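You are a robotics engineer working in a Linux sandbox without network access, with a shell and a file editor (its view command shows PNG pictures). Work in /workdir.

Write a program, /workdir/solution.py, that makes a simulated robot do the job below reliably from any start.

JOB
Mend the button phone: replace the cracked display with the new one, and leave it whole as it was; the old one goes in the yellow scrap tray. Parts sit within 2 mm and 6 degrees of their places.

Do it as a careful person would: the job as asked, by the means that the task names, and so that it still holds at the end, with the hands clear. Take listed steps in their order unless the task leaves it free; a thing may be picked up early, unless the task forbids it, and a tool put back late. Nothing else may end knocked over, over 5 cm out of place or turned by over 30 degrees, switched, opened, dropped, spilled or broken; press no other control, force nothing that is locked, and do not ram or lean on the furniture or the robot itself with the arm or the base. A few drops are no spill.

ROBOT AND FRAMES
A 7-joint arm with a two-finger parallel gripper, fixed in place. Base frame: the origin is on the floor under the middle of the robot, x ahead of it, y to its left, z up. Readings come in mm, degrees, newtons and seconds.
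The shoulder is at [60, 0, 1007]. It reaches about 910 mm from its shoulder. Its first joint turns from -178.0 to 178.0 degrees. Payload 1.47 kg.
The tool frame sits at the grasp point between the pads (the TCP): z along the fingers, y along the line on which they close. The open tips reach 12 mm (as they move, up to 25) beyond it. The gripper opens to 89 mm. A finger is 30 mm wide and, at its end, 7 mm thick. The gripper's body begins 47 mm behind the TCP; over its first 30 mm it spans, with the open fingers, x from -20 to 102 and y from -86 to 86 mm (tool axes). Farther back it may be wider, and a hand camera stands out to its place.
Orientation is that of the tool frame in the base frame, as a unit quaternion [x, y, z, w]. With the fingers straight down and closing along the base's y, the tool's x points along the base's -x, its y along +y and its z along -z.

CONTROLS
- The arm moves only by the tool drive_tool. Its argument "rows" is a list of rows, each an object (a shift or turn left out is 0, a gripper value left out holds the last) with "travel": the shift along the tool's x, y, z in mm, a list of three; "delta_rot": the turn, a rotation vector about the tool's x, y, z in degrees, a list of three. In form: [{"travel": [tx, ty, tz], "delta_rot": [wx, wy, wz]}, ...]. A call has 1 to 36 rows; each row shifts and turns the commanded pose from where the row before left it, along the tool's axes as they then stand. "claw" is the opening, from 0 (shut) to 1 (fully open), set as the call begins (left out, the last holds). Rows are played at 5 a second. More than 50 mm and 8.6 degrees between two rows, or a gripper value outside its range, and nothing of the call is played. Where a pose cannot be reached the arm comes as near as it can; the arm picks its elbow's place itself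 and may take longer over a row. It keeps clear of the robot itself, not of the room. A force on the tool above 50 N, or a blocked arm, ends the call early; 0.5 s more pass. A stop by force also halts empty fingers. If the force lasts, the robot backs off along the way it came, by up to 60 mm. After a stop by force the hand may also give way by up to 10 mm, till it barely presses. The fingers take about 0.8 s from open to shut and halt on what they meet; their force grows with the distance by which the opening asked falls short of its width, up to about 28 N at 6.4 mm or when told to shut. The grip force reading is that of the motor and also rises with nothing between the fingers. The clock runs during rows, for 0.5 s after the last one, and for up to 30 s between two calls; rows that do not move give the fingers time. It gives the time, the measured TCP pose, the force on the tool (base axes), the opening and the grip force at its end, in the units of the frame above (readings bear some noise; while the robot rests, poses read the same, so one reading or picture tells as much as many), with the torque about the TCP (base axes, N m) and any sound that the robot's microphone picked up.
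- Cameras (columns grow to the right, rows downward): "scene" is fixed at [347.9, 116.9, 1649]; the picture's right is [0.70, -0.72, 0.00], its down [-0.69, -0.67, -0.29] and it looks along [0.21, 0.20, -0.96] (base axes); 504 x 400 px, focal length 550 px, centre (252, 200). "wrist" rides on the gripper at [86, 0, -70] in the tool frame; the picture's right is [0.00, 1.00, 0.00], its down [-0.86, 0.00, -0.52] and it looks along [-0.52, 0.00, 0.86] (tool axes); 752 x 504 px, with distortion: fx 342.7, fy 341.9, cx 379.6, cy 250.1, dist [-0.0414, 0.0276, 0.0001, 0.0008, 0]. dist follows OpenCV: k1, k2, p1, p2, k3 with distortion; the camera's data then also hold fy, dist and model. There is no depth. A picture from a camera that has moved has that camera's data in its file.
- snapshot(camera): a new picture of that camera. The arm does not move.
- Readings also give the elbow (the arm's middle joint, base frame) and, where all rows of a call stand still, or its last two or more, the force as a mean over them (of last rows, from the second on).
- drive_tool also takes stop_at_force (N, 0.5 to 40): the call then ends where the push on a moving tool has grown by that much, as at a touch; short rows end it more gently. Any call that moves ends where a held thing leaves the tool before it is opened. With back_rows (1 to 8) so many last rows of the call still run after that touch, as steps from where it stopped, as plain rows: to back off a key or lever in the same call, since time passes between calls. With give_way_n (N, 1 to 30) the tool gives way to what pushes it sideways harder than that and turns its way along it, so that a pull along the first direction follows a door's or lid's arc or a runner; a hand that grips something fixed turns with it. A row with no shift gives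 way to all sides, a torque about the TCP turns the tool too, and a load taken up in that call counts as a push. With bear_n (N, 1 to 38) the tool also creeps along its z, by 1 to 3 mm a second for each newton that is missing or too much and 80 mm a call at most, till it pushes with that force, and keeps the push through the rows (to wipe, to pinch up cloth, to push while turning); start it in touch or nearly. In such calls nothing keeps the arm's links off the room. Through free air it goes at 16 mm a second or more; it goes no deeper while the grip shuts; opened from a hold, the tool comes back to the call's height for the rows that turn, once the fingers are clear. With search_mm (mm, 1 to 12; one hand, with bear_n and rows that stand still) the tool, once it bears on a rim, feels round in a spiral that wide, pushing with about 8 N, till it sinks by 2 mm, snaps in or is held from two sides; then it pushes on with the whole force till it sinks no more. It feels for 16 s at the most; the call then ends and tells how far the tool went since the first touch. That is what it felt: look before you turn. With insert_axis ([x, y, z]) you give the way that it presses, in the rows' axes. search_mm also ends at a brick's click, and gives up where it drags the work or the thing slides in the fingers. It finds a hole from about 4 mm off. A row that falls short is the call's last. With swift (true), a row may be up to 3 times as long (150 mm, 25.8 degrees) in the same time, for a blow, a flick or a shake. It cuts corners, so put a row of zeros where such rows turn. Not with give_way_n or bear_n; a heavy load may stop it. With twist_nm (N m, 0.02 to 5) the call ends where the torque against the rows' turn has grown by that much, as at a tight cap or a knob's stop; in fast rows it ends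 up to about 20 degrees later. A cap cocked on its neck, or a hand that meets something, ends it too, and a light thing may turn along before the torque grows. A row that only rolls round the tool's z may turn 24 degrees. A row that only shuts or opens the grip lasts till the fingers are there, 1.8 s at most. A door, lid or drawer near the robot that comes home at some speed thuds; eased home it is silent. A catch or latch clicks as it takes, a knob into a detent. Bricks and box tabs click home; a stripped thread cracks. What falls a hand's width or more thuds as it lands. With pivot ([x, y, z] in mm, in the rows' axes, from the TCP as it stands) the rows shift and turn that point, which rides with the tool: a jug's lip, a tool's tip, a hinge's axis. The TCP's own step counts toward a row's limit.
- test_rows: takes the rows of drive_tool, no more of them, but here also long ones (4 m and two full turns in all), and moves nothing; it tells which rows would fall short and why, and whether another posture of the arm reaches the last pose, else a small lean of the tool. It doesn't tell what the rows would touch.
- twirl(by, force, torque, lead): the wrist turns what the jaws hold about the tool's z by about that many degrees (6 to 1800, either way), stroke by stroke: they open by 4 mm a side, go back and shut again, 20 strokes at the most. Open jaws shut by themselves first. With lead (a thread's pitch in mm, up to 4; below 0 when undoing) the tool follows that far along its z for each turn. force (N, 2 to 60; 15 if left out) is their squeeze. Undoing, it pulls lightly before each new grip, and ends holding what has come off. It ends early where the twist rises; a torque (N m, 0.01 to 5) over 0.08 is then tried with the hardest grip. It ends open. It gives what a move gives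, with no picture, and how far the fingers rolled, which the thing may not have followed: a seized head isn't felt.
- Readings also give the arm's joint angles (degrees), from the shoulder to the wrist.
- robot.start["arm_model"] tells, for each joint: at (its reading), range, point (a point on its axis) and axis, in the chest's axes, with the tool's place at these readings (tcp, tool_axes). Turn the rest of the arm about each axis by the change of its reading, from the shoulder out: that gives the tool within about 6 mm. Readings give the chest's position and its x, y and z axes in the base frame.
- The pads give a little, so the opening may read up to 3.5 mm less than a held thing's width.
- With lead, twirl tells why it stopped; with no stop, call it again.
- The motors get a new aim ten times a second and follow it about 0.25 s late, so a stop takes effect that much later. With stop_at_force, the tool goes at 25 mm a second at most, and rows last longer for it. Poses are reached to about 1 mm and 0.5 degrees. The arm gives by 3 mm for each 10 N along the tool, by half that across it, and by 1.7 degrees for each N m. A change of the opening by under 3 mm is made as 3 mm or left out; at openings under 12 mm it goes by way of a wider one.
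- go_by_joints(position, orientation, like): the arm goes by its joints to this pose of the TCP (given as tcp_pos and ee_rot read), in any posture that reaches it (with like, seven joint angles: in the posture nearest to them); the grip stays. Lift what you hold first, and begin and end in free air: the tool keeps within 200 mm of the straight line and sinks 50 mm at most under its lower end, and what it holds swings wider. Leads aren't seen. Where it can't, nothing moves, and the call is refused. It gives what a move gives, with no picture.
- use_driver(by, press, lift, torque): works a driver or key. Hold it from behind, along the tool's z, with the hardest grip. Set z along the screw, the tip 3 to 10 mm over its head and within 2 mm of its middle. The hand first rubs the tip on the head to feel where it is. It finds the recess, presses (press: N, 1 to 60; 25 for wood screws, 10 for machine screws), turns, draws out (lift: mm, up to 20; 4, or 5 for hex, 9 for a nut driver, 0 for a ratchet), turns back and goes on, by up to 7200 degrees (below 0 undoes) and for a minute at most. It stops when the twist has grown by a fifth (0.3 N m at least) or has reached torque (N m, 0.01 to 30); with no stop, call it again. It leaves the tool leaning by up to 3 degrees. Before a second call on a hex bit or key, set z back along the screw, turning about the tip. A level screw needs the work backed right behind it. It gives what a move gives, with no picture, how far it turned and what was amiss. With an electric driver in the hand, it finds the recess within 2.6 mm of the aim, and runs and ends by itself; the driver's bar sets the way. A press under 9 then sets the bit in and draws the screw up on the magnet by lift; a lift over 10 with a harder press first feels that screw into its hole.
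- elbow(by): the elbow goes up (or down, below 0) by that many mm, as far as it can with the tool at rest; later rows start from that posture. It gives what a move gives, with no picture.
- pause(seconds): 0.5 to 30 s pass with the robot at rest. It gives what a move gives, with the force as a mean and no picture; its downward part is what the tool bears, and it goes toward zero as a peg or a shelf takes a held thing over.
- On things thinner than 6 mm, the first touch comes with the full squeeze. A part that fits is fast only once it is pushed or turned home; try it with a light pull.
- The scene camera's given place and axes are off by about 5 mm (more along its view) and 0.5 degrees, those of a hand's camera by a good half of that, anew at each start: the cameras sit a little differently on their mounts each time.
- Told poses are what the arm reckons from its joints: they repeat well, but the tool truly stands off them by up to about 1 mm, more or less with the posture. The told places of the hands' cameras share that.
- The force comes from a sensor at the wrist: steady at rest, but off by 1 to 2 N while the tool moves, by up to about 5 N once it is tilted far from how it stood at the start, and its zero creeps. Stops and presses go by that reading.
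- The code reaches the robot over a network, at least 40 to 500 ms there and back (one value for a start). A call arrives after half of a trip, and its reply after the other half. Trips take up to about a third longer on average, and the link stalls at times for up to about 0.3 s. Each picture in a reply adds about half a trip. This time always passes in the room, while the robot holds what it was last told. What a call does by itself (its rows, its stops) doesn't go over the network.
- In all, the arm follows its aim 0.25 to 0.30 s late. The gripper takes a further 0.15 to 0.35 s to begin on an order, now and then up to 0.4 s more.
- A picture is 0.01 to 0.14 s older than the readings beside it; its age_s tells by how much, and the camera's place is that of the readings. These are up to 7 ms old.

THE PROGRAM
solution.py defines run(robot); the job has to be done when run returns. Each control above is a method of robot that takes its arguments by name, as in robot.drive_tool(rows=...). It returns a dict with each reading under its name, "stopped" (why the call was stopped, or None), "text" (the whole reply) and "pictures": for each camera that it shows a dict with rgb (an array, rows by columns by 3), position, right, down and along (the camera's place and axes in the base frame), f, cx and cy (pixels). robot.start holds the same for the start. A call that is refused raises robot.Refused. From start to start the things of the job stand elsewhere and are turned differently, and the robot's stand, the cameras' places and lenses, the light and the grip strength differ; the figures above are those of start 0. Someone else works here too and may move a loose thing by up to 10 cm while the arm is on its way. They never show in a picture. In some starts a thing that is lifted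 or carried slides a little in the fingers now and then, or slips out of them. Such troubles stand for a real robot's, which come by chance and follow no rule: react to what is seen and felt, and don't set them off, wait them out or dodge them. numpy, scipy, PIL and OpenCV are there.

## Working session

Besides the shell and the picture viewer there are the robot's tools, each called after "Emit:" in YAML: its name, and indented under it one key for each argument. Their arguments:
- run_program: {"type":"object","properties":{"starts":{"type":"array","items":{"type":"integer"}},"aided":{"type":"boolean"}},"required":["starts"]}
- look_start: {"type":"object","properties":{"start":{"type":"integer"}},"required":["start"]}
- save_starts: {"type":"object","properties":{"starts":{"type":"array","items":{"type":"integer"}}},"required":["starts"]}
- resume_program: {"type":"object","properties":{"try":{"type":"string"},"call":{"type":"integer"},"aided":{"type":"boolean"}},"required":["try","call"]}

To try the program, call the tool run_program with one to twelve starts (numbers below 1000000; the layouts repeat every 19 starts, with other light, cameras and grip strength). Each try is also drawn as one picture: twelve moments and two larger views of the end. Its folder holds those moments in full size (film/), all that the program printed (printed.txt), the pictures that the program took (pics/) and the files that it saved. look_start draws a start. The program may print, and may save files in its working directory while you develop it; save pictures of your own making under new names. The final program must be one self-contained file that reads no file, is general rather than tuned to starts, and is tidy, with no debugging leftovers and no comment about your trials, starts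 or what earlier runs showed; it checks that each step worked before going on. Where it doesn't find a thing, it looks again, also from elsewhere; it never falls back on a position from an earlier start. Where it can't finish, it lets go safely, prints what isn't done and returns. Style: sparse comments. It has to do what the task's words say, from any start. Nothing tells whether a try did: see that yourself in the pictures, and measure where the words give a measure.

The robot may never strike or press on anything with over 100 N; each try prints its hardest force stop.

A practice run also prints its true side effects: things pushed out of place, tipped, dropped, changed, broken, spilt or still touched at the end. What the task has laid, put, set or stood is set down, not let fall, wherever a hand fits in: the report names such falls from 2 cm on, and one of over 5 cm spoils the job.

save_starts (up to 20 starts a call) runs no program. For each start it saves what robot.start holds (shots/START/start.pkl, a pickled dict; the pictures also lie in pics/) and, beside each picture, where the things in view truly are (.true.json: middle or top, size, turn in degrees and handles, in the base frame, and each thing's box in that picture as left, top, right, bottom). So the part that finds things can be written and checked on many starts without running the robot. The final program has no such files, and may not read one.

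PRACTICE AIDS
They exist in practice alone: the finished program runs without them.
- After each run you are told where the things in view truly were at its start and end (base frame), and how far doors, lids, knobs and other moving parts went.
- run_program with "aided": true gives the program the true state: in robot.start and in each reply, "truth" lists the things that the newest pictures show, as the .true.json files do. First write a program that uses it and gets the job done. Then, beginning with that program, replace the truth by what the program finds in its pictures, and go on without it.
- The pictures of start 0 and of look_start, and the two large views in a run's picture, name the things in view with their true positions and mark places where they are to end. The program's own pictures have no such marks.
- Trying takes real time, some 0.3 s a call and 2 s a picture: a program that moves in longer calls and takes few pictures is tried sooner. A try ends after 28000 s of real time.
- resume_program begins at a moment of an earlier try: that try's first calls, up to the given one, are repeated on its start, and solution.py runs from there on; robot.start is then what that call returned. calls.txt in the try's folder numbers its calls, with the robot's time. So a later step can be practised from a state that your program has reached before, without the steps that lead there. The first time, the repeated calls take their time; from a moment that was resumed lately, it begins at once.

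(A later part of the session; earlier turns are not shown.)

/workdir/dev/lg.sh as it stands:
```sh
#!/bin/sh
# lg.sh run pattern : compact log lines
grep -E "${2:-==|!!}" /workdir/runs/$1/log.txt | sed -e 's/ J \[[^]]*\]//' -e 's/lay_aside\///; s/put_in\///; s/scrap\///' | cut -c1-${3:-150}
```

```bash
cd /workdir/dev && cat p6_job.py
```

```text
class Part:
    def __init__(self, name, shape, size, seat, tips, lift=11., squeeze=3.8):
        self.name, self.shape, (self.width, self.length, self.height) = name, shape, size
        self.seat = pose(0, *seat)                                  # y and z of its place in what bears it
        self.grasp = raised(pose(0, *tips), tip_depth(self.width))  # y and z of the fingertips on it
        self.lift = lift                                            # how high over the board it is carried
        self.squeeze = squeeze                                      # how far the grip is told to close into it
        self.pose = self.in_hand = self.span = None
        self.seated, self.misfits, self.misses = False, 0, 0

    def sag(self, T):
        """How far its lowest corner lies under its middle."""
        return (abs(T[2, 0]) * self.width + abs(T[2, 1]) * self.length) / 2

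    @property
    def leans(self):
        return self.pose is not None and self.shape is not EARPIECE and tilt_of(self.pose) > 7


class Repair:
    LYING, HELD, FIXED = (5, 5, 5, 4, 4, 5), (.5, 3, 3, 2, 1.5, .5), (1, 1, .4, .05, .05, .2)
    LEANS = [(size * np.cos(a), size * np.sin(a)) for size in (16, 34, 54) for a in np.arange(8) * np.pi / 4]
    CLEAR = 27.  # height over the board at which the empty fingers pass everything

    def __init__(self, robot):
        self.robot, self.arm = robot, Arm(robot)
        self.cover = Part('front cover', COVER, (49, 113, 12.8), (-.2, -4.1), (0, 2.5), lift=19, squeeze=9)
        self.keypad = Part('keypad', KEYPAD, (40, 53, 4.5), (-25.7, -.2), (-3.5, .6))
        self.earpiece = Part('earpiece', EARPIECE, (14, 7, 3.1), (23.1, 3.75), (0, .8), lift=8, squeeze=2)
        self.bezel = Part('bezel', BEZEL, (37, 56, 3.6), (25.1, 0), (2.5, 0), lift=4.7)
        self.old = Part('cracked display', DISPLAY, (34, 44, 3), (20.8, 0), (-.9, -.3))
        self.new = Part('new display', DISPLAY, (34, 44, 3), (20.8, 0), (-.9, -.6))
        self.layers = [self.new, self.bezel, self.earpiece, self.keypad, self.cover]
        self.phone = self.tray = self.tint = self.held = None
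        self.scrapped = False

    # Finding things

    def find_phone(self):
        pictures = self.robot.start['pictures']
        for turn in (0, -30, 70, -100):
            if turn:
                pivot = pose(*Arm.SHOULDER)
                self.arm.swing(pivot @ pose(yaw=turn) @ inv(pivot) @ self.arm.hand)
                pictures = {name: self.arm.picture(name) for name in pictures}
            for name in ('scene', 'wrist'):
                view = View(pictures[name])
                for height in (780, 710, 850, 640):
                    found, share = search(view, PHONE, pose(450, 0, height), 550, (9, 9, 40, .3, .3, 5))[0]
                    if share > .7 and self.confirm_phone(level(found)):
                        return
        raise Failure('the phone was not found')

    def confirm_phone(self, guess):
        if np.cos(np.radians(yaw_of(guess) + 90 - self.arm.bearing(guess))) < 0:
            guess = guess @ pose(yaw=180)
        self.arm.swing(guess @ pose(0, -20, 170))
        for x, y in ((-30, -110), (0, -60), (60, -130)):
            self.arm.move(self.arm.easy(guess @ pose(x, y, 170)))
            if self.arm.calibrate():
                break
        else:
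            raise Failure('the hand camera does not show the fingers')
        self.arm.move(guess @ pose(0, -30, 110))
        view = self.arm.look()
        found, share = search(view, PHONE, guess, 50, (9, 9, 20, .2, .2, 5))[0]
        if share < .65:
            return False
        self.phone = level(found)
        self.tint = table_tint(view, self.phone)
        for part in (self.old, *self.layers[1:]):
            part.pose, part.seated = self.seat_of(part), True
        return True

    def seat_of(self, part):
        return (self.bezel.pose if part is self.earpiece else self.phone) @ part.seat

    def find_seat(self, view, part):
        """The part's seat as this picture shows it."""
        half = np.array([part.width, part.length]) / 2
        view.blocks.append((part.pose, (*-half, 0), (*half, 3)))
        if part is self.earpiece:
            self.bezel.pose, share = refine(view, BEZEL, level(self.bezel.pose), self.FIXED, tries=4)
        else:
            landmarks = JIG if part in (self.cover, self.keypad) else BOARD
            self.phone, share = refine(view, landmarks, level(self.phone), self.FIXED, tries=4)
        view.blocks.pop()
        if share < .35:
            raise Setback(f'the place of the {part.name} is not seen')
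        return self.seat_of(part)

    def spot(self, view, part, around, radius):
        """The part's pose if the picture shows it lying or leaning, on the table or as high up as the phone."""
        shapes = (DISPLAY, DISPLAY_BACK) if part is self.old else (part.shape,)
        planes = [level(around, self.phone[2, 3] + height) for height in np.arange(TABLE, 10, 10)]
        fits = []
        for tilts, needed in (([(0, 0)], .85), (self.LEANS, .72)):
            fits += [(*entry, shape) for shape, plane in product(shapes, planes)
                     for entry in search(view, shape, plane, radius, self.LYING, tilts)]
            for found, share, shape in sorted(fits, key=lambda entry: (entry[2] is DISPLAY_BACK, -entry[1])):
                if share > needed and self.may_be(view, part, shape, found):
                    part.shape = shape
                    if part is self.earpiece and found[:3, 0] @ part.pose[:3, 0] < 0:
                        return found @ pose(yaw=180)
                    return self.arm.handier(found) if shape is DISPLAY_BACK else found
        return None

    def may_be(self, view, part, shape, found):
        _, y, z = offset(self.phone, found)[:3]
        # Behind the jig stands the leaflet with its drawings of the parts.
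        if y > 92 or not TABLE - 6 < z < 13:
            return False
        if shape is DISPLAY:
            return is_cracked(view, found) == (part is self.old)
        return all(test(view, found) for kind, test in ((DISPLAY_BACK, is_blank), (EARPIECE, is_gilt), (BEZEL, is_grey))
                   if shape is kind)

    def lookouts(self, near):
        """Pictures of the table from above, beginning near a place."""
        self.arm.grip(Arm.FULL_OPENING)
        x, y = offset(self.phone, near)[:2]
        grid = [(u, v) for u in (-260, -130, 0, 130, 240) for v in (-10, -110)]
        for u, v in [(x, min(y, 0))] + sorted(grid, key=lambda place: np.hypot(place[0] - x, place[1] - y)):
            target = self.phone @ pose(u, v, 110)
            if self.arm.reaches(target):
                self.travel(self.arm.easy(target))
                yield self.arm.look()

    def find(self, part):
        """Bring the open hand over the part, wherever it lies now; one that leans or is scrap need only be seen."""
        for _ in range(6):
            above = level(part.pose, self.phone[2, 3] + self.CLEAR) @ part.grasp
            self.travel(self.facing_bench(above @ pose(*above[:3, :2].T @ part.pose[:3, 2] * 30))
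                        if part.leans else above)
            self.arm.grip(Arm.FULL_OPENING if part.leans else max(part.width, 34) + 22)
            view = self.arm.look()
            found, share = refine(view, part.shape, part.pose, self.LYING)
            if share < .8 or not self.may_be(view, part, part.shape, found):
                found = self.spot(view, part, part.pose, 120)
            if found is None or norm(offset(part.pose, found)[:2]) > 8:
                part.misses = 0
            if found is None:
                part.pose = self.seek(part, part.pose)
                continue
            part.pose, away = found, offset(self.arm.hand, level(found, self.phone[2, 3] + self.CLEAR) @ part.grasp)
            if part.leans or self.in_tray(part) or norm(away[:3]) < 4 and abs(away[5]) < 3:
                return view
        raise Failure(f'the {part.name} is not seen in one place')

    def seek(self, part, near):
        for view in self.lookouts(near):
            found = self.spot(view, part, self.arm.hand, 150)
            if found is not None:
                return found
        raise Failure(f'the {part.name} was not found face up')

    def see_tray(self, view):
        self.tray = find_tray(view, self.phone, self.tint)
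        return self.tray is not None

    def seek_tray(self):
        tint = table_tint(View(self.robot.start['pictures']['scene']), self.phone)
        hint = find_tray(View(self.arm.picture('scene')), self.phone, tint)
        for view in self.lookouts(self.phone if hint is None else hint):
            if self.see_tray(view):
                return
        raise Failure('the scrap tray was not found')

    def seek_room(self, part):
        # The earpiece lies loose in the bezel, so the bezel goes no farther than to the keypad's place.
        if part is self.bezel and not self.awkward(part):
            return [self.phone @ pose(y=-32.3)]
        self.arm.grip(Arm.FULL_OPENING)
        for x, margin in product((-50, 60), (20, 14)):
            self.travel(self.arm.easy(self.phone @ pose(x, -115, 190)))
            half_size = part.width / 2 + margin, max(part.length / 2, 15) + 2
            if self.awkward(part) and part is not self.cover:
                half_size = part.length / 2 + margin, part.length / 2 + margin
            places = list(filter(self.arm.reaches, free_places(self.arm.look(), self.phone, self.tint, half_size)))
            if places:
                return places
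        raise Failure(f'there is no room for the {part.name}')

    # Checks

    def on_phone(self, part):
        x, y, z = offset(self.phone, part.pose)[:3]
        return z > TABLE + 10 and max(abs(x) - 25, abs(y) - 57) < part.length / 2

    def in_the_way(self, part):
        if part is self.earpiece and part.seated:
            return False
        if part is self.bezel and apply(inv(self.phone) @ part.pose, BEZEL[:, :3])[:, 1].max() < -3.3:
            return False
        return self.on_phone(part)

    def awkward(self, part):
        """Whether the part leans, or lies so that the usual grip fails."""
        return part.leans or part.misses >= 2 and (part.misses >= 6 or not self.on_phone(part))

    def sits(self, part, view, gap=0.):
        """Whether the part lies square in its seat, with no corner higher than gap."""
        if part is self.earpiece:
            return self.pocket_filled(view)
        part.pose, share = refine(view, part.shape, part.pose, self.LYING)
        misfit = inv(self.find_seat(view, part)) @ part.pose
        x, y, z = misfit[:3, 3]
        square = abs(x) < .9 and abs(y) < 1.3 and abs(yaw_of(misfit)) < 2
        return share > .6 and square and z + part.sag(misfit) < gap + .95

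    def pocket_filled(self, view, play=1.):
        bezel, share = refine(view, BEZEL, self.bezel.pose, self.FIXED, tries=4)
        seat = bezel @ self.earpiece.seat if share > .7 else self.seat_of(self.earpiece)
        found, share = refine(view, EARPIECE, seat, (1, 1, .02, 8, 8, 5), tries=4)
        misfit = inv(seat) @ found
        square = norm(misfit[:2, 3]) < play and tilt_of(misfit) < 5 * play and abs(yaw_of(misfit)) < 5 * play
        return share > .6 and square and is_gilt(view, found)

    def check_earpiece(self, view, play=1.):
        """See whether the earpiece has stayed in the bezel."""
        if self.earpiece.seated:
            self.earpiece.pose, self.earpiece.seated = self.seat_of(self.earpiece), self.pocket_filled(view, play)

    def in_tray(self, part):
        if part is not self.old or self.tray is None:
            return False
        x, y, z = offset(self.tray, part.pose)[:3]
        return abs(x) < 42 and abs(y) < 52 and z + part.sag(part.pose) < 20

    def check_grip(self):
        part = self.held
        if part:
            part.pose = self.arm.hand @ part.in_hand
            if self.arm.opening < part.span - .6 * part.squeeze:
                self.held = None
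                raise Setback(f'the {part.name} slipped out')

    def watch(self):
        """See how the held part sits in the fingers."""
        part, view = self.held, self.arm.look()
        sigma = (.5, 2, .1, 4, 1.5, 1) if part is self.earpiece else self.HELD
        found, share = refine(view, part.shape, part.pose, sigma)
        if share < .7:
            found, share = refine(view, part.shape, part.pose, (.5, 6, 4, 9, 3, 1), 5, 60)
        if share < .55 or offset(self.arm.hand, found)[2] + part.height < -tip_depth(part.width):
            raise Setback(f'the {part.name} is not seen in the fingers')
        part.pose, part.in_hand = found, inv(self.arm.hand) @ found
        return view

    # Moving things

    def facing_bench(self, target):
        return self.arm.easy(pose(*target[:3, 3], yaw_of(self.phone)))

    def travel(self, target):
        """Go up first and down last, so that the hand passes over everything; make long turns in the open."""
        arm = self.arm
        rise = target[2, 3] - arm.hand[2, 3]
        if rise > 1.5:
            self.go(raised(arm.hand, rise))
        for yaw in arm.detour(target):
            self.go(pose(*apply(self.phone, (-20, -90, 0))[:2], arm.hand[2, 3], yaw))
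        if rise < -3:
            self.go(raised(target, -rise))
        self.go(target)

    def go(self, target):
        wary = self.held or abs(yaw_of(inv(self.phone) @ target)) > 60
        stopped = self.arm.move(target, **{'stop_at_force': 5} if wary else {})
        self.check_grip()
        if stopped:
            raise Setback('the hand met something on its way')

    def push(self, depth, force, creep=0.):
        touched = self.arm.push(depth, force, creep)
        self.check_grip()
        return touched

    def close_on(self, part, span):
        part.seated = False
        self.arm.grip(span - part.squeeze)
        if not -.6 * part.squeeze < self.arm.opening - span < 1.5:
            part.misses += 1
            raise Setback(f'the fingers did not close on the {part.name}')
        self.held, part.in_hand, part.span = part, inv(self.arm.hand) @ part.pose, span

    def lift(self, part):
        depth = part.pose[2, 3] - part.sag(part.pose) - self.phone[2, 3] - part.lift
        if self.push(min(depth, -4), 32 if part is self.cover else 6):
            raise Setback(f'the {part.name} does not come up')

    def feel_floor(self, part):
        """A picture tells the height of a small part poorly, so touch what it lies on."""
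        arm = self.arm
        ray = part.pose[:3, 3] - (arm.hand @ arm.mount)[:3, 3]
        if arm.push(0, 2.5, creep=12):
            error = arm.hand[2, 3] - tip_depth(arm.opening) - part.pose[2, 3]
            part.pose = pose(*ray * error / ray[2]) @ part.pose

    def grasp_of(self, part):
        """After a miss on the board, the fingers try the nearest gap between its guides."""
        if part.misses % 2 and part is not self.earpiece:
            for other in (self.keypad, self.old):
                x, y = offset(part.pose @ part.grasp, self.seat_of(other) @ other.grasp)[:2]
                if abs(x) < 8 and abs(y) < 20:
                    return part.grasp @ pose(y=y)
        return part.grasp

    def pick(self, part):
        """Take the part that the hand stands over and lift it to its carrying height."""
        arm, small = self.arm, part is self.earpiece
        if part.leans:
            raise Setback(f'the {part.name} does not lie flat')
        grasp = self.grasp_of(part)
        arm.grip(part.width + 10)
        for height, slack in ((6, (.3, 1, 9, .7, .7, .5)), (0, (9, .5, .45, 9, 9, 9))):
            if small and not height:
                self.feel_floor(part)
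            upright = small or tilt_of(part.pose) < 1.5
            target = (level(part.pose) if upright else part.pose) @ grasp @ pose(z=height)
            if arm.move(target, pace=3.5 if height else 1.2, stop_at_force=4):
                if offset(part.pose, arm.hand)[2] - tip_depth(part.width) > part.height - 1.8:
                    part.misses += 2
                    raise Setback(f'the fingers do not get down beside the {part.name}')
            else:
                for _ in range(3):
                    arm.nudge(target, slack)
            sigma = (2, 2, .1, 4, 4, 5) if small and not height else self.LYING
            found, share = refine(arm.look(), part.shape, part.pose, sigma)
            if share < .6 or norm(offset(part.pose, found)[:2]) > 3:
                raise Setback(f'the {part.name} is no longer under the hand')
            part.pose = found
        self.close_on(part, part.width)
        self.lift(part)
        self.watch()

    def pick_awkward(self, part):
        """Take the part between the fingers' corners, by the sides that are most nearly level or else the others."""
        axes, normal = part.pose[:3, :2].T, part.pose[:3, 2]
        lengthwise = (abs(axes[1, 2]) < abs(axes[0, 2]) or not part.leans) != part.misses % 2 and part is not self.cover
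        across, span = (axes[1], part.length) if lengthwise else (axes[0], part.width)
        ahead = np.cross((0, 0, 1), across) / norm(across[:2])
        corner = pose(*part.pose[:3, 3] + 3 * normal)
        corner[:3, :3] = np.c_[across, ahead, np.cross(across, ahead)]
        play, aside = ((12, -11), (6, 11))[part.misses // 2 % 2]
        if part is not self.earpiece:
            aside = np.clip(80 * normal @ ahead, -10, 10)
        target = self.arm.handier(corner @ pose(0, aside, tip_depth(span) - 5))
        self.arm.grip(span + play)
        self.travel(target @ pose(z=self.phone[2, 3] + self.CLEAR + 5 - corner[2, 3]))
        if self.arm.move(target, pace=2, stop_at_force=3) and offset(target, self.arm.hand)[2] > 8:
            part.misses += 1
            raise Setback(f'the fingers do not get down beside the {part.name}')
        self.close_on(part, span)
        self.go(pose(*6 * normal) @ self.arm.hand)
        self.lift(part)

    def carry(self, goal):
        part, stops = self.held, [goal]
        if part is self.cover:
            # Leave and meet the phone lengthwise, so that the long cover cannot tip over its side.
            stops.insert(0, self.phone @ pose(y=min(offset(self.phone, T)[1] for T in (part.pose, goal))))
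        height = self.phone[2, 3] + part.lift + part.sag(part.in_hand)
        for stop in stops:
            self.travel(level(stop, height) @ inv(level(part.in_hand)))

    def set_down(self, goal):
        """Lower the held part till it rests; tell whether it rests at the goal's height."""
        part = self.held
        sag = 1.3 * part.sag(part.pose)
        touched = self.push(max(part.pose[2, 3] - sag - goal[2, 3] - 4, 0), 2.5, creep=9 + sag)
        return touched and part.pose[2, 3] - sag < goal[2, 3] + 2.5

    def open_hand(self):
        part, self.held = self.held, None
        self.arm.grip(self.arm.opening + 10)
        if part and part.leans:
            part.pose = raised(level(part.pose), -part.sag(part.pose))

    def rise(self):
        height = self.phone[2, 3] + self.CLEAR + 24 - self.arm.hand[2, 3]
        if height > 1:
            self.arm.move(raised(self.arm.hand, height))

    def align(self):
        """Bring the held part to where a straight push along the fingers seats it."""
        arm, part = self.arm, self.held
        for slack in np.linspace(.26, .5, 7):
            view = self.watch()
            seat = self.find_seat(view, part)
            landing = pose(*arm.hand[:3, 2] * (seat[2, 3] - part.pose[2, 3])) @ part.pose
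            turn_slack = slack * max(1, 44 / max(part.width, part.length))
            if not arm.nudge(level(seat) @ inv(level(landing)) @ arm.hand, np.repeat((slack, turn_slack), 3)):
                break
            self.check_grip()
        return view

    def press_home(self):
        """Push the cover down by its side rails till it snaps in."""
        self.go(self.seat_of(self.cover) @ pose(0, 9, 18 + tip_depth(33)))
        self.arm.grip(33)
        for force in (25, 33):
            self.arm.push(2, force, creep=force)
            if 'snap' in self.arm.reply['text']:
                break
        self.rise()

    # The steps

    def lay_aside(self, part):
        places = self.seek_room(part)
        view = self.find(part)
        if part is self.earpiece:
            part.seated = self.pocket_filled(view)
        awkward = self.awkward(part)
        if awkward:
            self.pick_awkward(part)
        elif self.in_the_way(part):
            self.pick(part)
        else:
            return
        for _ in range(4):
            place = places[0]
            self.carry(place)
            if not awkward:
                self.watch()
            if self.set_down(place):
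                self.open_hand()
                part.misses = 0
                if part is self.bezel:
                    self.check_earpiece(self.find(part))
                return
            places = [other for other in places if norm(other[:2, 3] - place[:2, 3]) > 50] or places
        raise Setback(f'the {part.name} does not come to rest')

    def scrap(self, part):
        self.seek_tray()
        self.find(part)
        if not self.in_tray(part):
            self.pick(part)
            for slack in (8, 8, 12, 18):
                self.carry(self.facing_bench(self.tray))
                if not self.see_tray(self.watch()) or norm(offset(self.tray, part.pose)[:2]) < slack:
                    break
            if self.tray is None or norm(offset(self.tray, part.pose)[:2]) > slack:
                self.carry(self.seat_of(part))
                raise Setback('the scrap tray is not under the hand')
            if not self.set_down(raised(self.tray, 4)):
                raise Setback('the display does not rest on the floor of the tray')
            self.open_hand()
            self.see_tray(self.find(part))
        self.scrapped = self.in_tray(part)

    def put_in(self, part):
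        if part.pose is None:
            part.pose = self.seek(part, self.phone @ pose(130))
        view = self.find(part)
        gap = 1.5 if part is self.cover else 0
        if not (self.on_phone(part) and self.sits(part, view, gap)):
            self.pick(part)
            self.carry(self.seat_of(part))
            view = self.align()
            if part is self.cover:
                self.check_earpiece(view, play=2.5)
                if not self.earpiece.seated:
                    raise Setback('the earpiece is no longer in its place')
            self.set_down(self.seat_of(part))
            self.open_hand()
            view = self.arm.look()
            if not self.sits(part, view, gap):
                self.misfit(part)
        if part is self.bezel:
            self.check_earpiece(view)
        if part is self.cover:
            self.press_home()
            if not self.sits(part, self.find(part)):
                self.misfit(part)
        part.seated = True

    def misfit(self, part):
        """After two misfits the layers under the part are in doubt as well."""
        part.misfits += 1
        if part.misfits % 2 == 0 and part is not self.earpiece:
            below = [layer for layer in self.layers[:self.layers.index(part)] if layer is not self.earpiece]
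            for layer in below[-part.misfits // 2:]:
                layer.seated = False
        raise Setback(f'the {part.name} did not go into its place')

    def next_step(self):
        """Clear the way to the lowest layer that is not right, then put that layer in."""
        for index, layer in enumerate(self.layers):
            if not layer.seated:
                step, part = (self.put_in, layer) if self.scrapped else (self.scrap, self.old)
                above = [other for other in self.layers[index + 1:] if other.leans or self.in_the_way(other)]
                if above:
                    return self.lay_aside, above[-1]
                return self.lay_aside if self.awkward(part) else step, part
        return None, None

    def let_go(self):
        """Leave whatever is held on something that bears it."""
        if self.held:
            self.arm.push(0, 3, creep=60)
            self.held.pose = self.arm.hand @ self.held.in_hand
        self.open_hand()

    def mend(self):
        self.find_phone()
        step, part = self.next_step()
        for _ in range(70):
            if step is None:
                return self.travel(self.phone @ pose(0, -100, 170))
            try:
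                step(part)
                step, part = self.next_step()
            except Setback as trouble:
                print(f'Trying again: {trouble}.')
                self.let_go()
                step = self.take_stock
            self.rise()
        raise Failure('too many steps went wrong')

    def take_stock(self, part):
        if part.pose is not None:
            view = self.find(part)
            if part is self.bezel:
                self.check_earpiece(view, play=2)

    def run(self):
        try:
            self.mend()
        except (Failure, Setback, self.robot.Refused) as trouble:
            left = ['scrapping the old display'] * (not self.scrapped)
            left += [f'fitting the {part.name}' for part in self.layers if not part.seated]
            print(f'Stopped: {trouble}. Not done:', ', '.join(left) or 'moving the hand away')
            self.let_go()
            if self.phone is not None:
                self.rise()


def run(robot):
    Repair(robot).run()
```

```bash
cd /workdir/dev && ./lg.sh 030_start45 "." 180 | sed -n '151,330p'
```

```text
114 220s find/travel [143.8 12.3 51.0 -0.0 -0.1 -8.2] F [0.1 0.0 0.0] w 88.4 0.0
115 222s find [143.8 12.3 50.9 -0.0 -0.1 -8.2] F [0.1 0.1 0.1] w 55.6 0.1
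   v35 find DISPLAY 0.99 [143.54 13.40 -15.34 -0.18 -0.11 -8.00] hand [-0.50 1.13 -66.26 -0.13 -0.02 0.20] 
      streaks 0.027
117 224s pick [143.7 12.2 50.9 -0.0 -0.1 -8.2] F [0.2 0.2 0.0] w 43.5 0.0
118 227s pick [143.5 11.7 14.1 -0.1 -0.1 -7.7] F [0.1 0.1 0.1] w 43.5 0.0
   v36 pick DISPLAY 0.91 [143.48 13.38 -15.34 0.02 -0.10 -7.97] hand [-0.26 1.74 -29.46 0.17 -0.02 -0.27] 
120 230s pick [143.5 13.2 9.1 0.4 -0.0 -8.2] F [0.0 0.1 0.0] w 43.5 0.1
121 231s pick [143.5 11.8 8.1 0.4 -0.0 -8.2] F [0.1 0.1 0.1] w 43.5 0.1
122 233s pick [143.4 12.3 8.4 0.4 -0.0 -8.2] F [0.0 0.1 0.0] w 43.5 0.1
   v37 pick DISPLAY 0.92 [143.66 12.89 -15.32 0.23 0.18 -7.97] hand [0.17 0.43 -23.75 -0.15 0.19 0.23] 
124 235s pick/close_on [143.4 12.3 8.3 0.4 -0.0 -8.2] F [0.0 0.1 -0.1] w 34.0 8.1
125 238s pick/lift [143.1 12.4 34.8 0.4 -0.0 -8.2] F [0.0 0.3 -0.3] w 34.0 7.9
      truth new display [142.6 12.3 14.0 -8.0] 2
   v38 pick/watch DISPLAY 0.81 [143.10 13.12 11.44 0.44 1.99 -8.33] hand [-0.05 0.56 -23.39 -0.07 2.01 -0.13] 
127 246s carry/travel [0.7 20.4 35.0 0.0 0.1 0.1] F [0.1 0.1 -0.1] w 34.0 7.7
      truth new display [0.4 20.2 14.0 -0.0] 2
   v39 align/watch DISPLAY 0.91 [0.61 20.92 11.60 -0.24 2.08 0.02] hand [-0.06 0.55 -23.43 -0.28 1.98 -0.12] 
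   v39 align/find_seat BOARD 0.86 [-0.09 -0.08 0.22 -0.02 -0.01 -0.06] hand [-0.79 -20.47 -34.79 -0.07 -0.11 -0.20] 
      MISFIT [0.68 0.21 11.38 -0.22 2.09 0.08]
129 248s align [-0.2 20.4 34.8 0.1 0.1 0.2] F [0.2 0.1 -0.2] w 34.0 7.8
      truth new display [-0.9 20.3 13.8 0.0] 2
   v40 align/watch DISPLAY 0.91 [-0.32 21.00 11.39 -0.24 2.04 0.07] hand [-0.06 0.54 -23.42 -0.30 1.92 -0.13] 
   v40 align/find_seat BOARD 0.86 [-0.05 0.17 -0.14 0.01 0.00 -0.01] hand [0.15 -20.30 -34.92 -0.06 -0.11 -0.21] 
      MISFIT [-0.27 0.03 11.52 -0.25 2.03 0.08]
131 252s set_down [-0.2 20.3 24.2 0.1 0.1 0.2] F [0.0 0.0 0.5] w 34.0 8.3 TOUCH
132 254s open_hand [-0.1 20.2 24.2 0.1 0.1 0.2] F [0.1 0.1 0.2] w 43.5 0.1
      truth new display [-0.9 20.1 1.9 0.0] 0
   v41 sits DISPLAY 0.98 [-0.20 20.69 -0.53 0.02 0.04 -0.13] hand [-0.07 0.47 -24.78 -0.04 -0.07 -0.35] 
   v41 sits/find_seat BOARD 0.86 [0.03 -0.24 -0.10 -0.01 0.00 -0.03] hand [0.09 -20.47 -24.32 -0.06 -0.11 -0.25] 
      MISFIT [-0.24 0.14 -0.43 0.03 0.04 -0.10]
== SEAT new display True [-0.24 0.14 -0.43 0.03 0.04 -0.10]
== STEP put_in bezel
134 256s rise [-0.1 20.4 50.9 0.1 0.1 0.2] F [-0.1 0.0 -0.2] w 43.5 0.0
135 258s find/travel [0.2 -29.9 51.2 0.1 0.1 0.2] F [0.0 0.2 0.0] w 43.5 0.1
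136 260s find [0.3 -29.8 51.2 0.1 0.1 0.2] F [0.0 0.2 -0.2] w 59.7 0.1
   v42 find BEZEL 0.96 [0.28 -32.33 -0.25 -0.17 -0.22 0.05] hand [0.08 -2.54 -51.47 -0.23 -0.33 -0.19] 
   v42 sits BEZEL 0.96 [0.28 -32.33 -0.25 -0.17 -0.22 0.05] hand [0.08 -2.54 -51.47 -0.23 -0.33 -0.19] 
   v42 sits/find_seat BOARD 0.88 [0.08 0.21 0.13 0.04 0.01 0.06] hand [0.01 29.99 -51.13 -0.02 -0.10 -0.19] 
      MISFIT [0.17 -57.64 -0.35 -0.21 -0.23 -0.00]
== SEAT bezel False [0.17 -57.64 -0.35 -0.21 -0.23 -0.00]
138 262s pick [0.2 -30.0 51.1 0.0 0.1 0.2] F [-0.1 0.2 -0.1] w 46.4 0.0
139 265s pick [0.2 -29.8 29.5 0.0 0.1 0.2] F [0.0 0.0 0.1] w 46.4 0.1
   v43 pick BEZEL 0.96 [0.24 -32.55 -0.58 0.14 -0.03 -0.10] hand [0.04 -2.75 -30.10 0.12 -0.13 -0.29] 
141 267s pick [0.2 -30.3 24.8 -0.5 -0.0 -0.3] F [0.0 0.1 0.0] w 46.4 0.0
142 269s pick [0.3 -29.9 23.0 -0.5 -0.0 -0.3] F [0.1 0.1 -0.1] w 46.4 0.1
143 270s pick [0.5 -30.0 23.6 -0.5 -0.0 -0.3] F [0.0 0.2 -0.1] w 46.4 0.1
   v44 pick BEZEL 0.95 [0.19 -32.59 -0.40 -0.04 0.02 -0.08] hand [-0.27 -2.34 -24.05 0.50 0.06 0.24] 
145 272s pick/close_on [0.5 -30.0 24.1 -0.5 -0.4 -0.3] F [0.2 0.2 1.2] w 36.7 8.5
146 274s pick/lift [0.2 -30.2 28.7 -0.5 -0.4 -0.3] F [-0.1 0.2 0.0] w 36.7 8.2
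      truth display bezel [-0.2 -32.9 6.9 0.0] 0
      truth earpiece [-0.3 -10.2 9.9 0.0] 0
   v45 pick/watch BEZEL 0.90 [0.33 -32.66 4.04 0.19 0.17 -0.21] hand [-0.03 -2.30 -24.70 0.64 0.62 0.11] 
148 278s carry/travel [0.0 27.3 30.2 0.1 0.1 -0.3] F [-0.1 0.0 -0.1] w 36.7 8.3
      truth display bezel [-0.3 25.1 8.9 0.0] 1
      truth earpiece [0.4 47.0 11.9 0.0] 1
   v46 align/watch BEZEL 0.93 [-0.04 25.03 5.51 0.69 0.58 -0.21] hand [-0.03 -2.28 -24.69 0.56 0.53 0.11] 
   v46 align/find_seat BOARD 0.98 [-0.23 0.07 -0.17 -0.03 -0.02 -0.07] hand [-0.07 -27.26 -30.31 -0.16 -0.08 0.25] 
      MISFIT [0.16 -0.14 5.69 0.72 0.60 -0.14]
150 282s set_down [0.2 28.0 26.3 0.1 0.1 -0.3] F [0.0 0.1 0.1] w 36.7 8.2 TOUCH
151 283s open_hand [0.0 28.0 26.3 0.1 0.1 -0.3] F [0.0 0.1 0.1] w 46.4 0.0
      truth display bezel [-0.1 25.1 3.1 0.1] 3
      truth earpiece [-0.1 47.7 5.1 0.1] 3
   v47 sits BEZEL 0.94 [-0.05 25.48 0.73 -2.59 -0.04 -0.22] hand [0.00 -2.50 -25.55 -2.64 -0.17 0.03] 
   v47 sits/find_seat BOARD 0.95 [0.06 -0.03 0.10 0.00 0.01 0.02] hand [0.22 -28.01 -26.15 -0.05 -0.11 0.27] 
      MISFIT [-0.09 0.41 0.63 -2.59 -0.05 -0.24]
== SEAT bezel False [-0.09 0.41 0.63 -2.59 -0.05 -0.24]
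!! SETBACK ('the bezel did not go into its place',)
153 286s let_go/open_hand [-0.0 28.0 26.2 0.0 0.1 -0.3] F [0.0 0.2 0.0] w 56.4 0.0
154 287s rise [0.5 27.9 51.3 0.0 0.1 -0.3] F [-0.1 0.2 -0.1] w 56.4 0.0
155 288s take_stock/find/travel [0.5 27.9 51.1 0.0 0.1 -0.3] F [-0.1 0.1 -0.2] w 56.4 0.0
156 290s take_stock/find [0.5 27.9 51.1 0.0 0.1 -0.3] F [-0.1 0.2 0.0] w 59.7 0.1
   v48 take_stock/find BEZEL 0.87 [-0.03 24.57 0.31 -6.00 -0.04 -0.21] hand [-0.39 -3.39 -50.77 -6.05 -0.16 0.06] 
   v48 take_stock/check_earpiece/pocket_filled BEZEL 0.87 [-0.03 24.56 0.32 -6.00 -0.04 -0.22] hand [-0.39 -3.40 -50.76 -6.05 -0.16 0.05] 
   v48 take_stock/check_earpiece/pocket_filled EARPIECE 0.88 [0.40 50.18 1.40 -2.89 0.58 -0.26] hand [-0.08 22.23 -49.70 -2.94 0.47 0.01] 
== POCKET False
== STEP lay_aside earpiece
158 292s seek_room [0.5 27.9 51.1 0.0 0.1 -0.3] F [-0.1 0.1 -0.1] w 88.4 0.0
159 295s seek_room/travel [0.6 27.6 190.5 0.0 0.1 -0.3] F [0.0 0.1 0.0] w 88.4 0.1
160 298s seek_room/travel [-49.4 -115.3 188.7 -0.0 -0.1 11.4] F [0.0 0.3 -0.1] w 88.4 0.0
162 302s find/travel [0.2 47.2 189.1 -0.1 0.0 -0.0] F [0.0 0.2 -0.1] w 88.4 0.1
163 304s find/travel [-0.4 48.7 53.6 0.2 0.2 -0.5] F [-0.1 0.1 0.1] w 88.4 0.0
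164 306s find [-0.4 48.7 53.7 0.2 0.2 -0.5] F [-0.1 0.3 0.2] w 55.6 0.0
   v50 find EARPIECE 0.89 [0.15 48.11 3.92 -2.15 -0.06 -1.03] hand [0.71 -0.76 -49.75 -2.35 -0.24 -0.50] 
   v50 pocket_filled BEZEL 0.80 [-0.33 24.61 0.04 -6.02 -0.04 -0.19] hand [0.46 -24.27 -53.55 -6.22 -0.23 0.33] 
   v50 pocket_filled EARPIECE 0.89 [0.21 50.27 1.11 -0.29 0.28 -0.78] hand [0.76 1.39 -52.57 -0.49 0.11 -0.26] 
== POCKET False
166 309s pick [-0.4 48.7 53.7 0.2 0.2 -0.5] F [-0.1 0.2 0.2] w 23.6 0.0
167 311s pick [1.3 47.4 35.3 0.0 0.1 -1.0] F [0.0 0.2 0.1] w 23.6 0.2
168 312s pick [-0.4 47.7 35.3 0.0 0.1 -1.1] F [0.0 0.2 0.0] w 23.6 0.0
169 314s pick [0.4 47.7 35.5 0.0 0.1 -1.1] F [0.0 0.0 0.0] w 23.6 0.1
   v51 pick EARPIECE 0.90 [0.58 48.32 3.45 -1.60 -0.89 -1.02] hand [0.19 0.58 -32.03 -1.64 -1.01 0.13] 
171 318s pick/feel_floor [0.2 47.9 28.8 0.0 0.1 -1.0] F [0.0 0.3 1.0] w 23.6 0.0 TOUCH
172 319s pick [0.3 47.9 30.1 0.0 0.1 -1.0] F [0.0 0.3 0.0] w 23.6 0.0
173 321s pick [0.4 47.9 29.0 0.0 0.1 -1.0] F [0.0 0.2 0.0] w 23.6 0.0
174 322s pick [0.7 48.1 29.8 0.0 0.1 -1.0] F [-0.2 0.0 0.2] w 23.6 0.1
      truth display bezel [-0.8 25.8 3.0 0.1] 3
   v52 pick EARPIECE 0.90 [0.68 47.99 3.84 -2.91 -0.90 -1.22] hand [0.01 -0.17 -25.94 -2.94 -1.03 -0.18] 
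176 324s pick/close_on [0.7 48.1 30.0 0.2 -0.4 -1.0] F [0.2 0.0 0.6] w 12.8 2.7
177 326s pick/lift [0.3 48.0 34.0 0.2 -0.4 -1.1] F [-0.1 0.3 0.1] w 12.8 2.4
      truth new display [-0.1 19.4 2.0 0.1] 0
      truth display bezel [-0.1 25.1 3.0 0.1] 2
      truth earpiece [-0.1 47.7 8.0 0.1] 6
   v53 pick/watch EARPIECE 0.88 [0.57 46.58 7.89 -8.62 -0.94 -1.35] hand [0.10 -1.50 -26.09 -8.80 -0.58 -0.17] 
179 336s carry/travel [26.3 -178.6 35.3 0.0 0.4 0.2] F [0.1 0.1 0.0] w 12.8 3.0
      truth earpiece [25.6 -178.5 9.0 2.1] 7
   v54 watch EARPIECE 0.87 [26.32 -180.16 9.16 -10.52 -0.27 0.06] hand [0.13 -1.57 -26.10 -10.55 -0.61 -0.21] 
181 342s set_down [26.3 -178.6 2.1 -0.1 0.4 0.2] F [-0.2 0.0 1.1] w 11.6 0.1 TOUCH
!! SETBACK ('the earpiece slipped out',)
182 344s let_go/open_hand [26.3 -178.6 2.1 -0.1 0.4 0.2] F [0.0 0.2 0.2] w 21.6 0.0
183 346s rise [26.2 -178.6 50.0 0.0 0.4 0.3] F [0.1 0.1 0.1] w 21.6 0.1
184 347s take_stock/find/travel [26.2 -178.7 53.4 0.0 0.4 0.2] F [0.0 0.1 0.0] w 21.6 0.1
185 348s take_stock/find/travel [26.6 -179.8 52.4 -0.4 -0.2 0.2] F [0.1 0.0 0.0] w 21.6 0.0
186 350s take_stock/find [26.6 -179.9 52.3 -0.4 -0.2 0.2] F [-0.1 0.1 0.1] w 55.6 0.0
      truth earpiece [27.0 -178.5 -24.0 1.1] 0
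   v55 take_stock/find EARPIECE 0.97 [27.09 -178.97 -25.45 -2.28 -0.26 0.60] hand [0.29 1.58 -77.71 -1.84 -0.07 0.36] 
== STEP put_in bezel
188 354s find/travel [-0.0 27.0 52.2 -0.0 -0.1 -0.3] F [0.0 0.2 0.0] w 55.6 0.0
189 355s find [-0.0 27.0 52.3 -0.0 -0.1 -0.2] F [0.0 0.2 0.0] w 58.5 0.1
   v56 find BEZEL 0.86 [0.13 24.78 0.43 -2.50 -0.15 -0.25] hand [0.08 -2.17 -51.85 -2.46 -0.04 -0.08] 
   v56 sits BEZEL 0.86 [0.13 24.79 0.42 -2.50 -0.15 -0.25] hand [0.08 -2.17 -51.86 -2.46 -0.04 -0.08] 
   v56 sits/find_seat BOARD 0.95 [0.08 -0.19 -0.01 -0.02 0.01 0.05] hand [0.09 -27.15 -52.31 0.02 0.11 0.21] 
      MISFIT [0.08 -0.12 0.44 -2.47 -0.15 -0.29]
== SEAT bezel False [0.08 -0.12 0.44 -2.47 -0.15 -0.29]
191 358s pick [-0.1 27.2 52.2 -0.0 -0.1 -0.3] F [-0.1 0.0 0.0] w 46.4 0.0
192 360s pick [0.5 28.4 30.3 -2.0 -0.0 -0.3] F [0.0 0.1 0.1] w 46.4 0.0
193 361s pick [-0.0 28.5 30.7 -2.4 -0.1 -0.3] F [0.0 0.0 0.1] w 46.4 0.1
   v57 pick BEZEL 0.96 [0.43 25.20 0.55 -2.62 -0.28 -0.39] hand [0.40 -2.06 -30.27 -0.24 -0.16 -0.08] 
195 364s pick [-0.2 28.9 24.3 -2.3 -0.0 -0.3] F [-0.1 0.3 -0.2] w 46.4 0.0
   v58 pick BEZEL 0.95 [0.13 25.37 0.52 -2.45 0.10 -0.37] hand [0.37 -2.53 -23.90 -0.11 0.13 -0.05] 
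197 366s pick/close_on [0.0 29.0 24.7 -2.3 -0.0 -0.3] F [-0.1 0.1 0.1] w 36.7 7.6
198 368s pick/lift [0.5 29.3 30.0 -2.4 -0.1 -0.3] F [0.0 -0.1 -0.1] w 36.7 8.4
      truth new display [-0.9 20.3 2.0 0.0] 0
      truth display bezel [-0.2 25.3 9.0 0.0] 2
   v59 pick/watch BEZEL 0.94 [0.48 25.45 5.64 -2.01 -0.06 -0.49] hand [-0.03 -2.84 -24.50 0.37 0.08 -0.17] 
200 369s carry/travel [0.1 28.1 30.0 -0.0 -0.1 0.0] F [-0.2 0.2 -0.1] w 36.7 8.5
      truth display bezel [-0.9 24.6 8.0 0.0] 0
   v60 align/watch BEZEL 0.94 [0.15 25.21 5.56 0.32 -0.05 -0.12] hand [-0.02 -2.88 -24.44 0.34 0.07 -0.17] 
   v60 align/find_seat BOARD 0.98 [0.41 0.07 0.21 0.01 -0.01 -0.02] hand [0.21 -28.01 -29.80 0.03 0.10 -0.06] 
      MISFIT [-0.26 0.04 5.34 0.31 -0.03 -0.11]
202 373s set_down [-0.3 28.3 23.8 -0.0 -0.1 0.1] F [0.3 -0.2 0.4] w 36.7 8.1 TOUCH
203 374s open_hand [-0.3 28.3 23.8 -0.0 -0.1 0.1] F [0.0 0.0 0.0] w 46.4 0.0
      truth display bezel [-0.6 25.2 2.8 0.0] 0
   v61 sits BEZEL 0.95 [-0.27 25.26 -0.41 0.13 -0.07 -0.07] hand [-0.03 -3.04 -24.20 0.16 0.03 -0.12] 
   v61 sits/find_seat BOARD 0.96 [-0.25 0.27 -0.24 0.01 0.00 0.02] hand [-0.04 -28.03 -24.04 0.04 0.10 -0.04] 
      MISFIT [-0.00 -0.11 -0.17 0.12 -0.07 -0.09]
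== SEAT bezel True [-0.00 -0.11 -0.17 0.12 -0.07 -0.09]
== STEP put_in earpiece
205 377s rise [-0.7 27.8 51.0 -0.0 -0.1 0.0] F [-0.1 0.2 0.0] w 46.4 0.1
206 378s find/travel [-0.9 27.6 53.0 -0.0 -0.1 0.0] F [0.0 0.2 0.0] w 46.4 0.0
207 382s find/travel [27.2 -179.4 52.5 0.1 -0.0 0.5] F [0.0 0.2 0.0] w 46.4 0.0
208 383s find [27.1 -179.3 52.6 0.1 -0.0 0.5] F [-0.1 0.2 0.1] w 55.6 0.1
   v62 find EARPIECE 0.99 [26.70 -177.95 -26.98 2.35 -0.25 0.82] hand [-0.44 1.24 -79.58 2.24 -0.22 0.28] 
210 386s pick [27.1 -179.3 52.6 0.1 -0.0 0.5] F [-0.1 0.3 0.1] w 23.6 0.1
211 389s pick [26.5 -177.6 4.9 0.0 0.0 1.1] F [-0.1 0.2 -0.1] w 23.6 0.1
   v63 pick EARPIECE 0.90 [26.52 -177.57 -26.85 1.89 -0.52 0.90] hand [0.00 0.08 -31.75 1.88 -0.53 -0.16] 
213 393s pick/feel_floor [26.7 -177.7 -1.3 0.0 0.0 1.1] F [-0.1 0.2 0.4] w 23.6 0.1 TOUCH
214 394s pick [26.8 -177.6 0.0 0.0 0.0 1.1] F [0.0 0.0 -0.1] w 23.6 0.1
215 396s pick [26.9 -178.6 -0.8 0.0 0.0 1.1] F [-0.1 0.3 0.0] w 23.6 0.1
216 397s pick [26.6 -177.6 -0.8 0.0 0.0 1.1] F [-0.1 0.2 0.2] w 23.6 0.0
217 399s pick [26.7 -178.1 -0.7 0.0 0.0 1.1] F [0.0 0.3 0.1] w 23.6 0.0
   v64 pick EARPIECE 0.89 [26.32 -178.20 -26.24 1.38 -0.46 0.40] hand [-0.34 -0.12 -25.54 1.38 -0.47 -0.66] 
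219 401s pick/close_on [26.7 -178.1 -0.7 0.0 0.0 0.5] F [0.0 0.2 0.0] w 13.9 5.4
220 405s pick/lift [26.9 -178.2 34.0 0.0 0.0 0.5] F [-0.1 0.1 0.0] w 13.9 6.2
      truth earpiece [26.6 -178.7 10.0 0.0] 0
   v65 pick/watch EARPIECE 0.98 [26.97 -178.63 8.44 -1.71 0.02 0.33] hand [0.02 -0.42 -25.56 -1.71 0.03 -0.21] 
222 415s carry/travel [-0.7 48.2 34.0 0.0 0.0 0.5] F [-0.1 0.1 0.1] w 13.9 5.4
      truth earpiece [-1.7 47.6 11.0 0.0] 0
   v66 align/watch EARPIECE 0.99 [-0.69 47.94 8.45 -0.30 0.19 0.34] hand [-0.03 -0.25 -25.58 -0.30 0.19 -0.21] 
   v66 align/find_seat BEZEL 0.82 [-0.11 24.60 -0.12 -0.02 0.01 -0.18] hand [0.33 -23.60 -34.14 -0.02 0.00 -0.73] 
      MISFIT [-0.66 0.24 4.82 -0.28 0.19 0.52]
224 417s align [0.2 48.3 33.9 0.0 0.0 0.4] F [-0.1 0.1 0.1] w 13.9 5.5
      truth earpiece [-0.3 47.6 11.0 0.0] 0
   v67 align/watch EARPIECE 0.96 [0.18 48.12 8.33 0.21 -0.13 0.34] hand [-0.01 -0.22 -25.59 0.20 -0.13 -0.06] 
   v67 align/find_seat BEZEL 0.84 [-0.16 24.71 -0.38 -0.01 0.00 -0.16] hand [-0.51 -23.63 -34.30 -0.02 0.00 -0.55] 
      MISFIT [0.27 0.31 4.97 0.22 -0.13 0.50]
226 419s align [0.1 48.3 33.6 0.0 0.0 0.5] F [-0.1 0.1 0.0] w 13.9 5.5
      truth earpiece [-0.3 47.6 10.0 0.0] 0
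   v68 align/watch EARPIECE 0.99 [0.12 48.07 8.02 0.34 0.02 0.45] hand [-0.00 -0.20 -25.60 0.33 0.02 -0.09] 
   v68 align/find_seat BEZEL 0.79 [-0.08 24.63 -0.44 -0.02 0.01 -0.08] hand [-0.42 -23.63 -34.06 -0.02 0.00 -0.63] 
```

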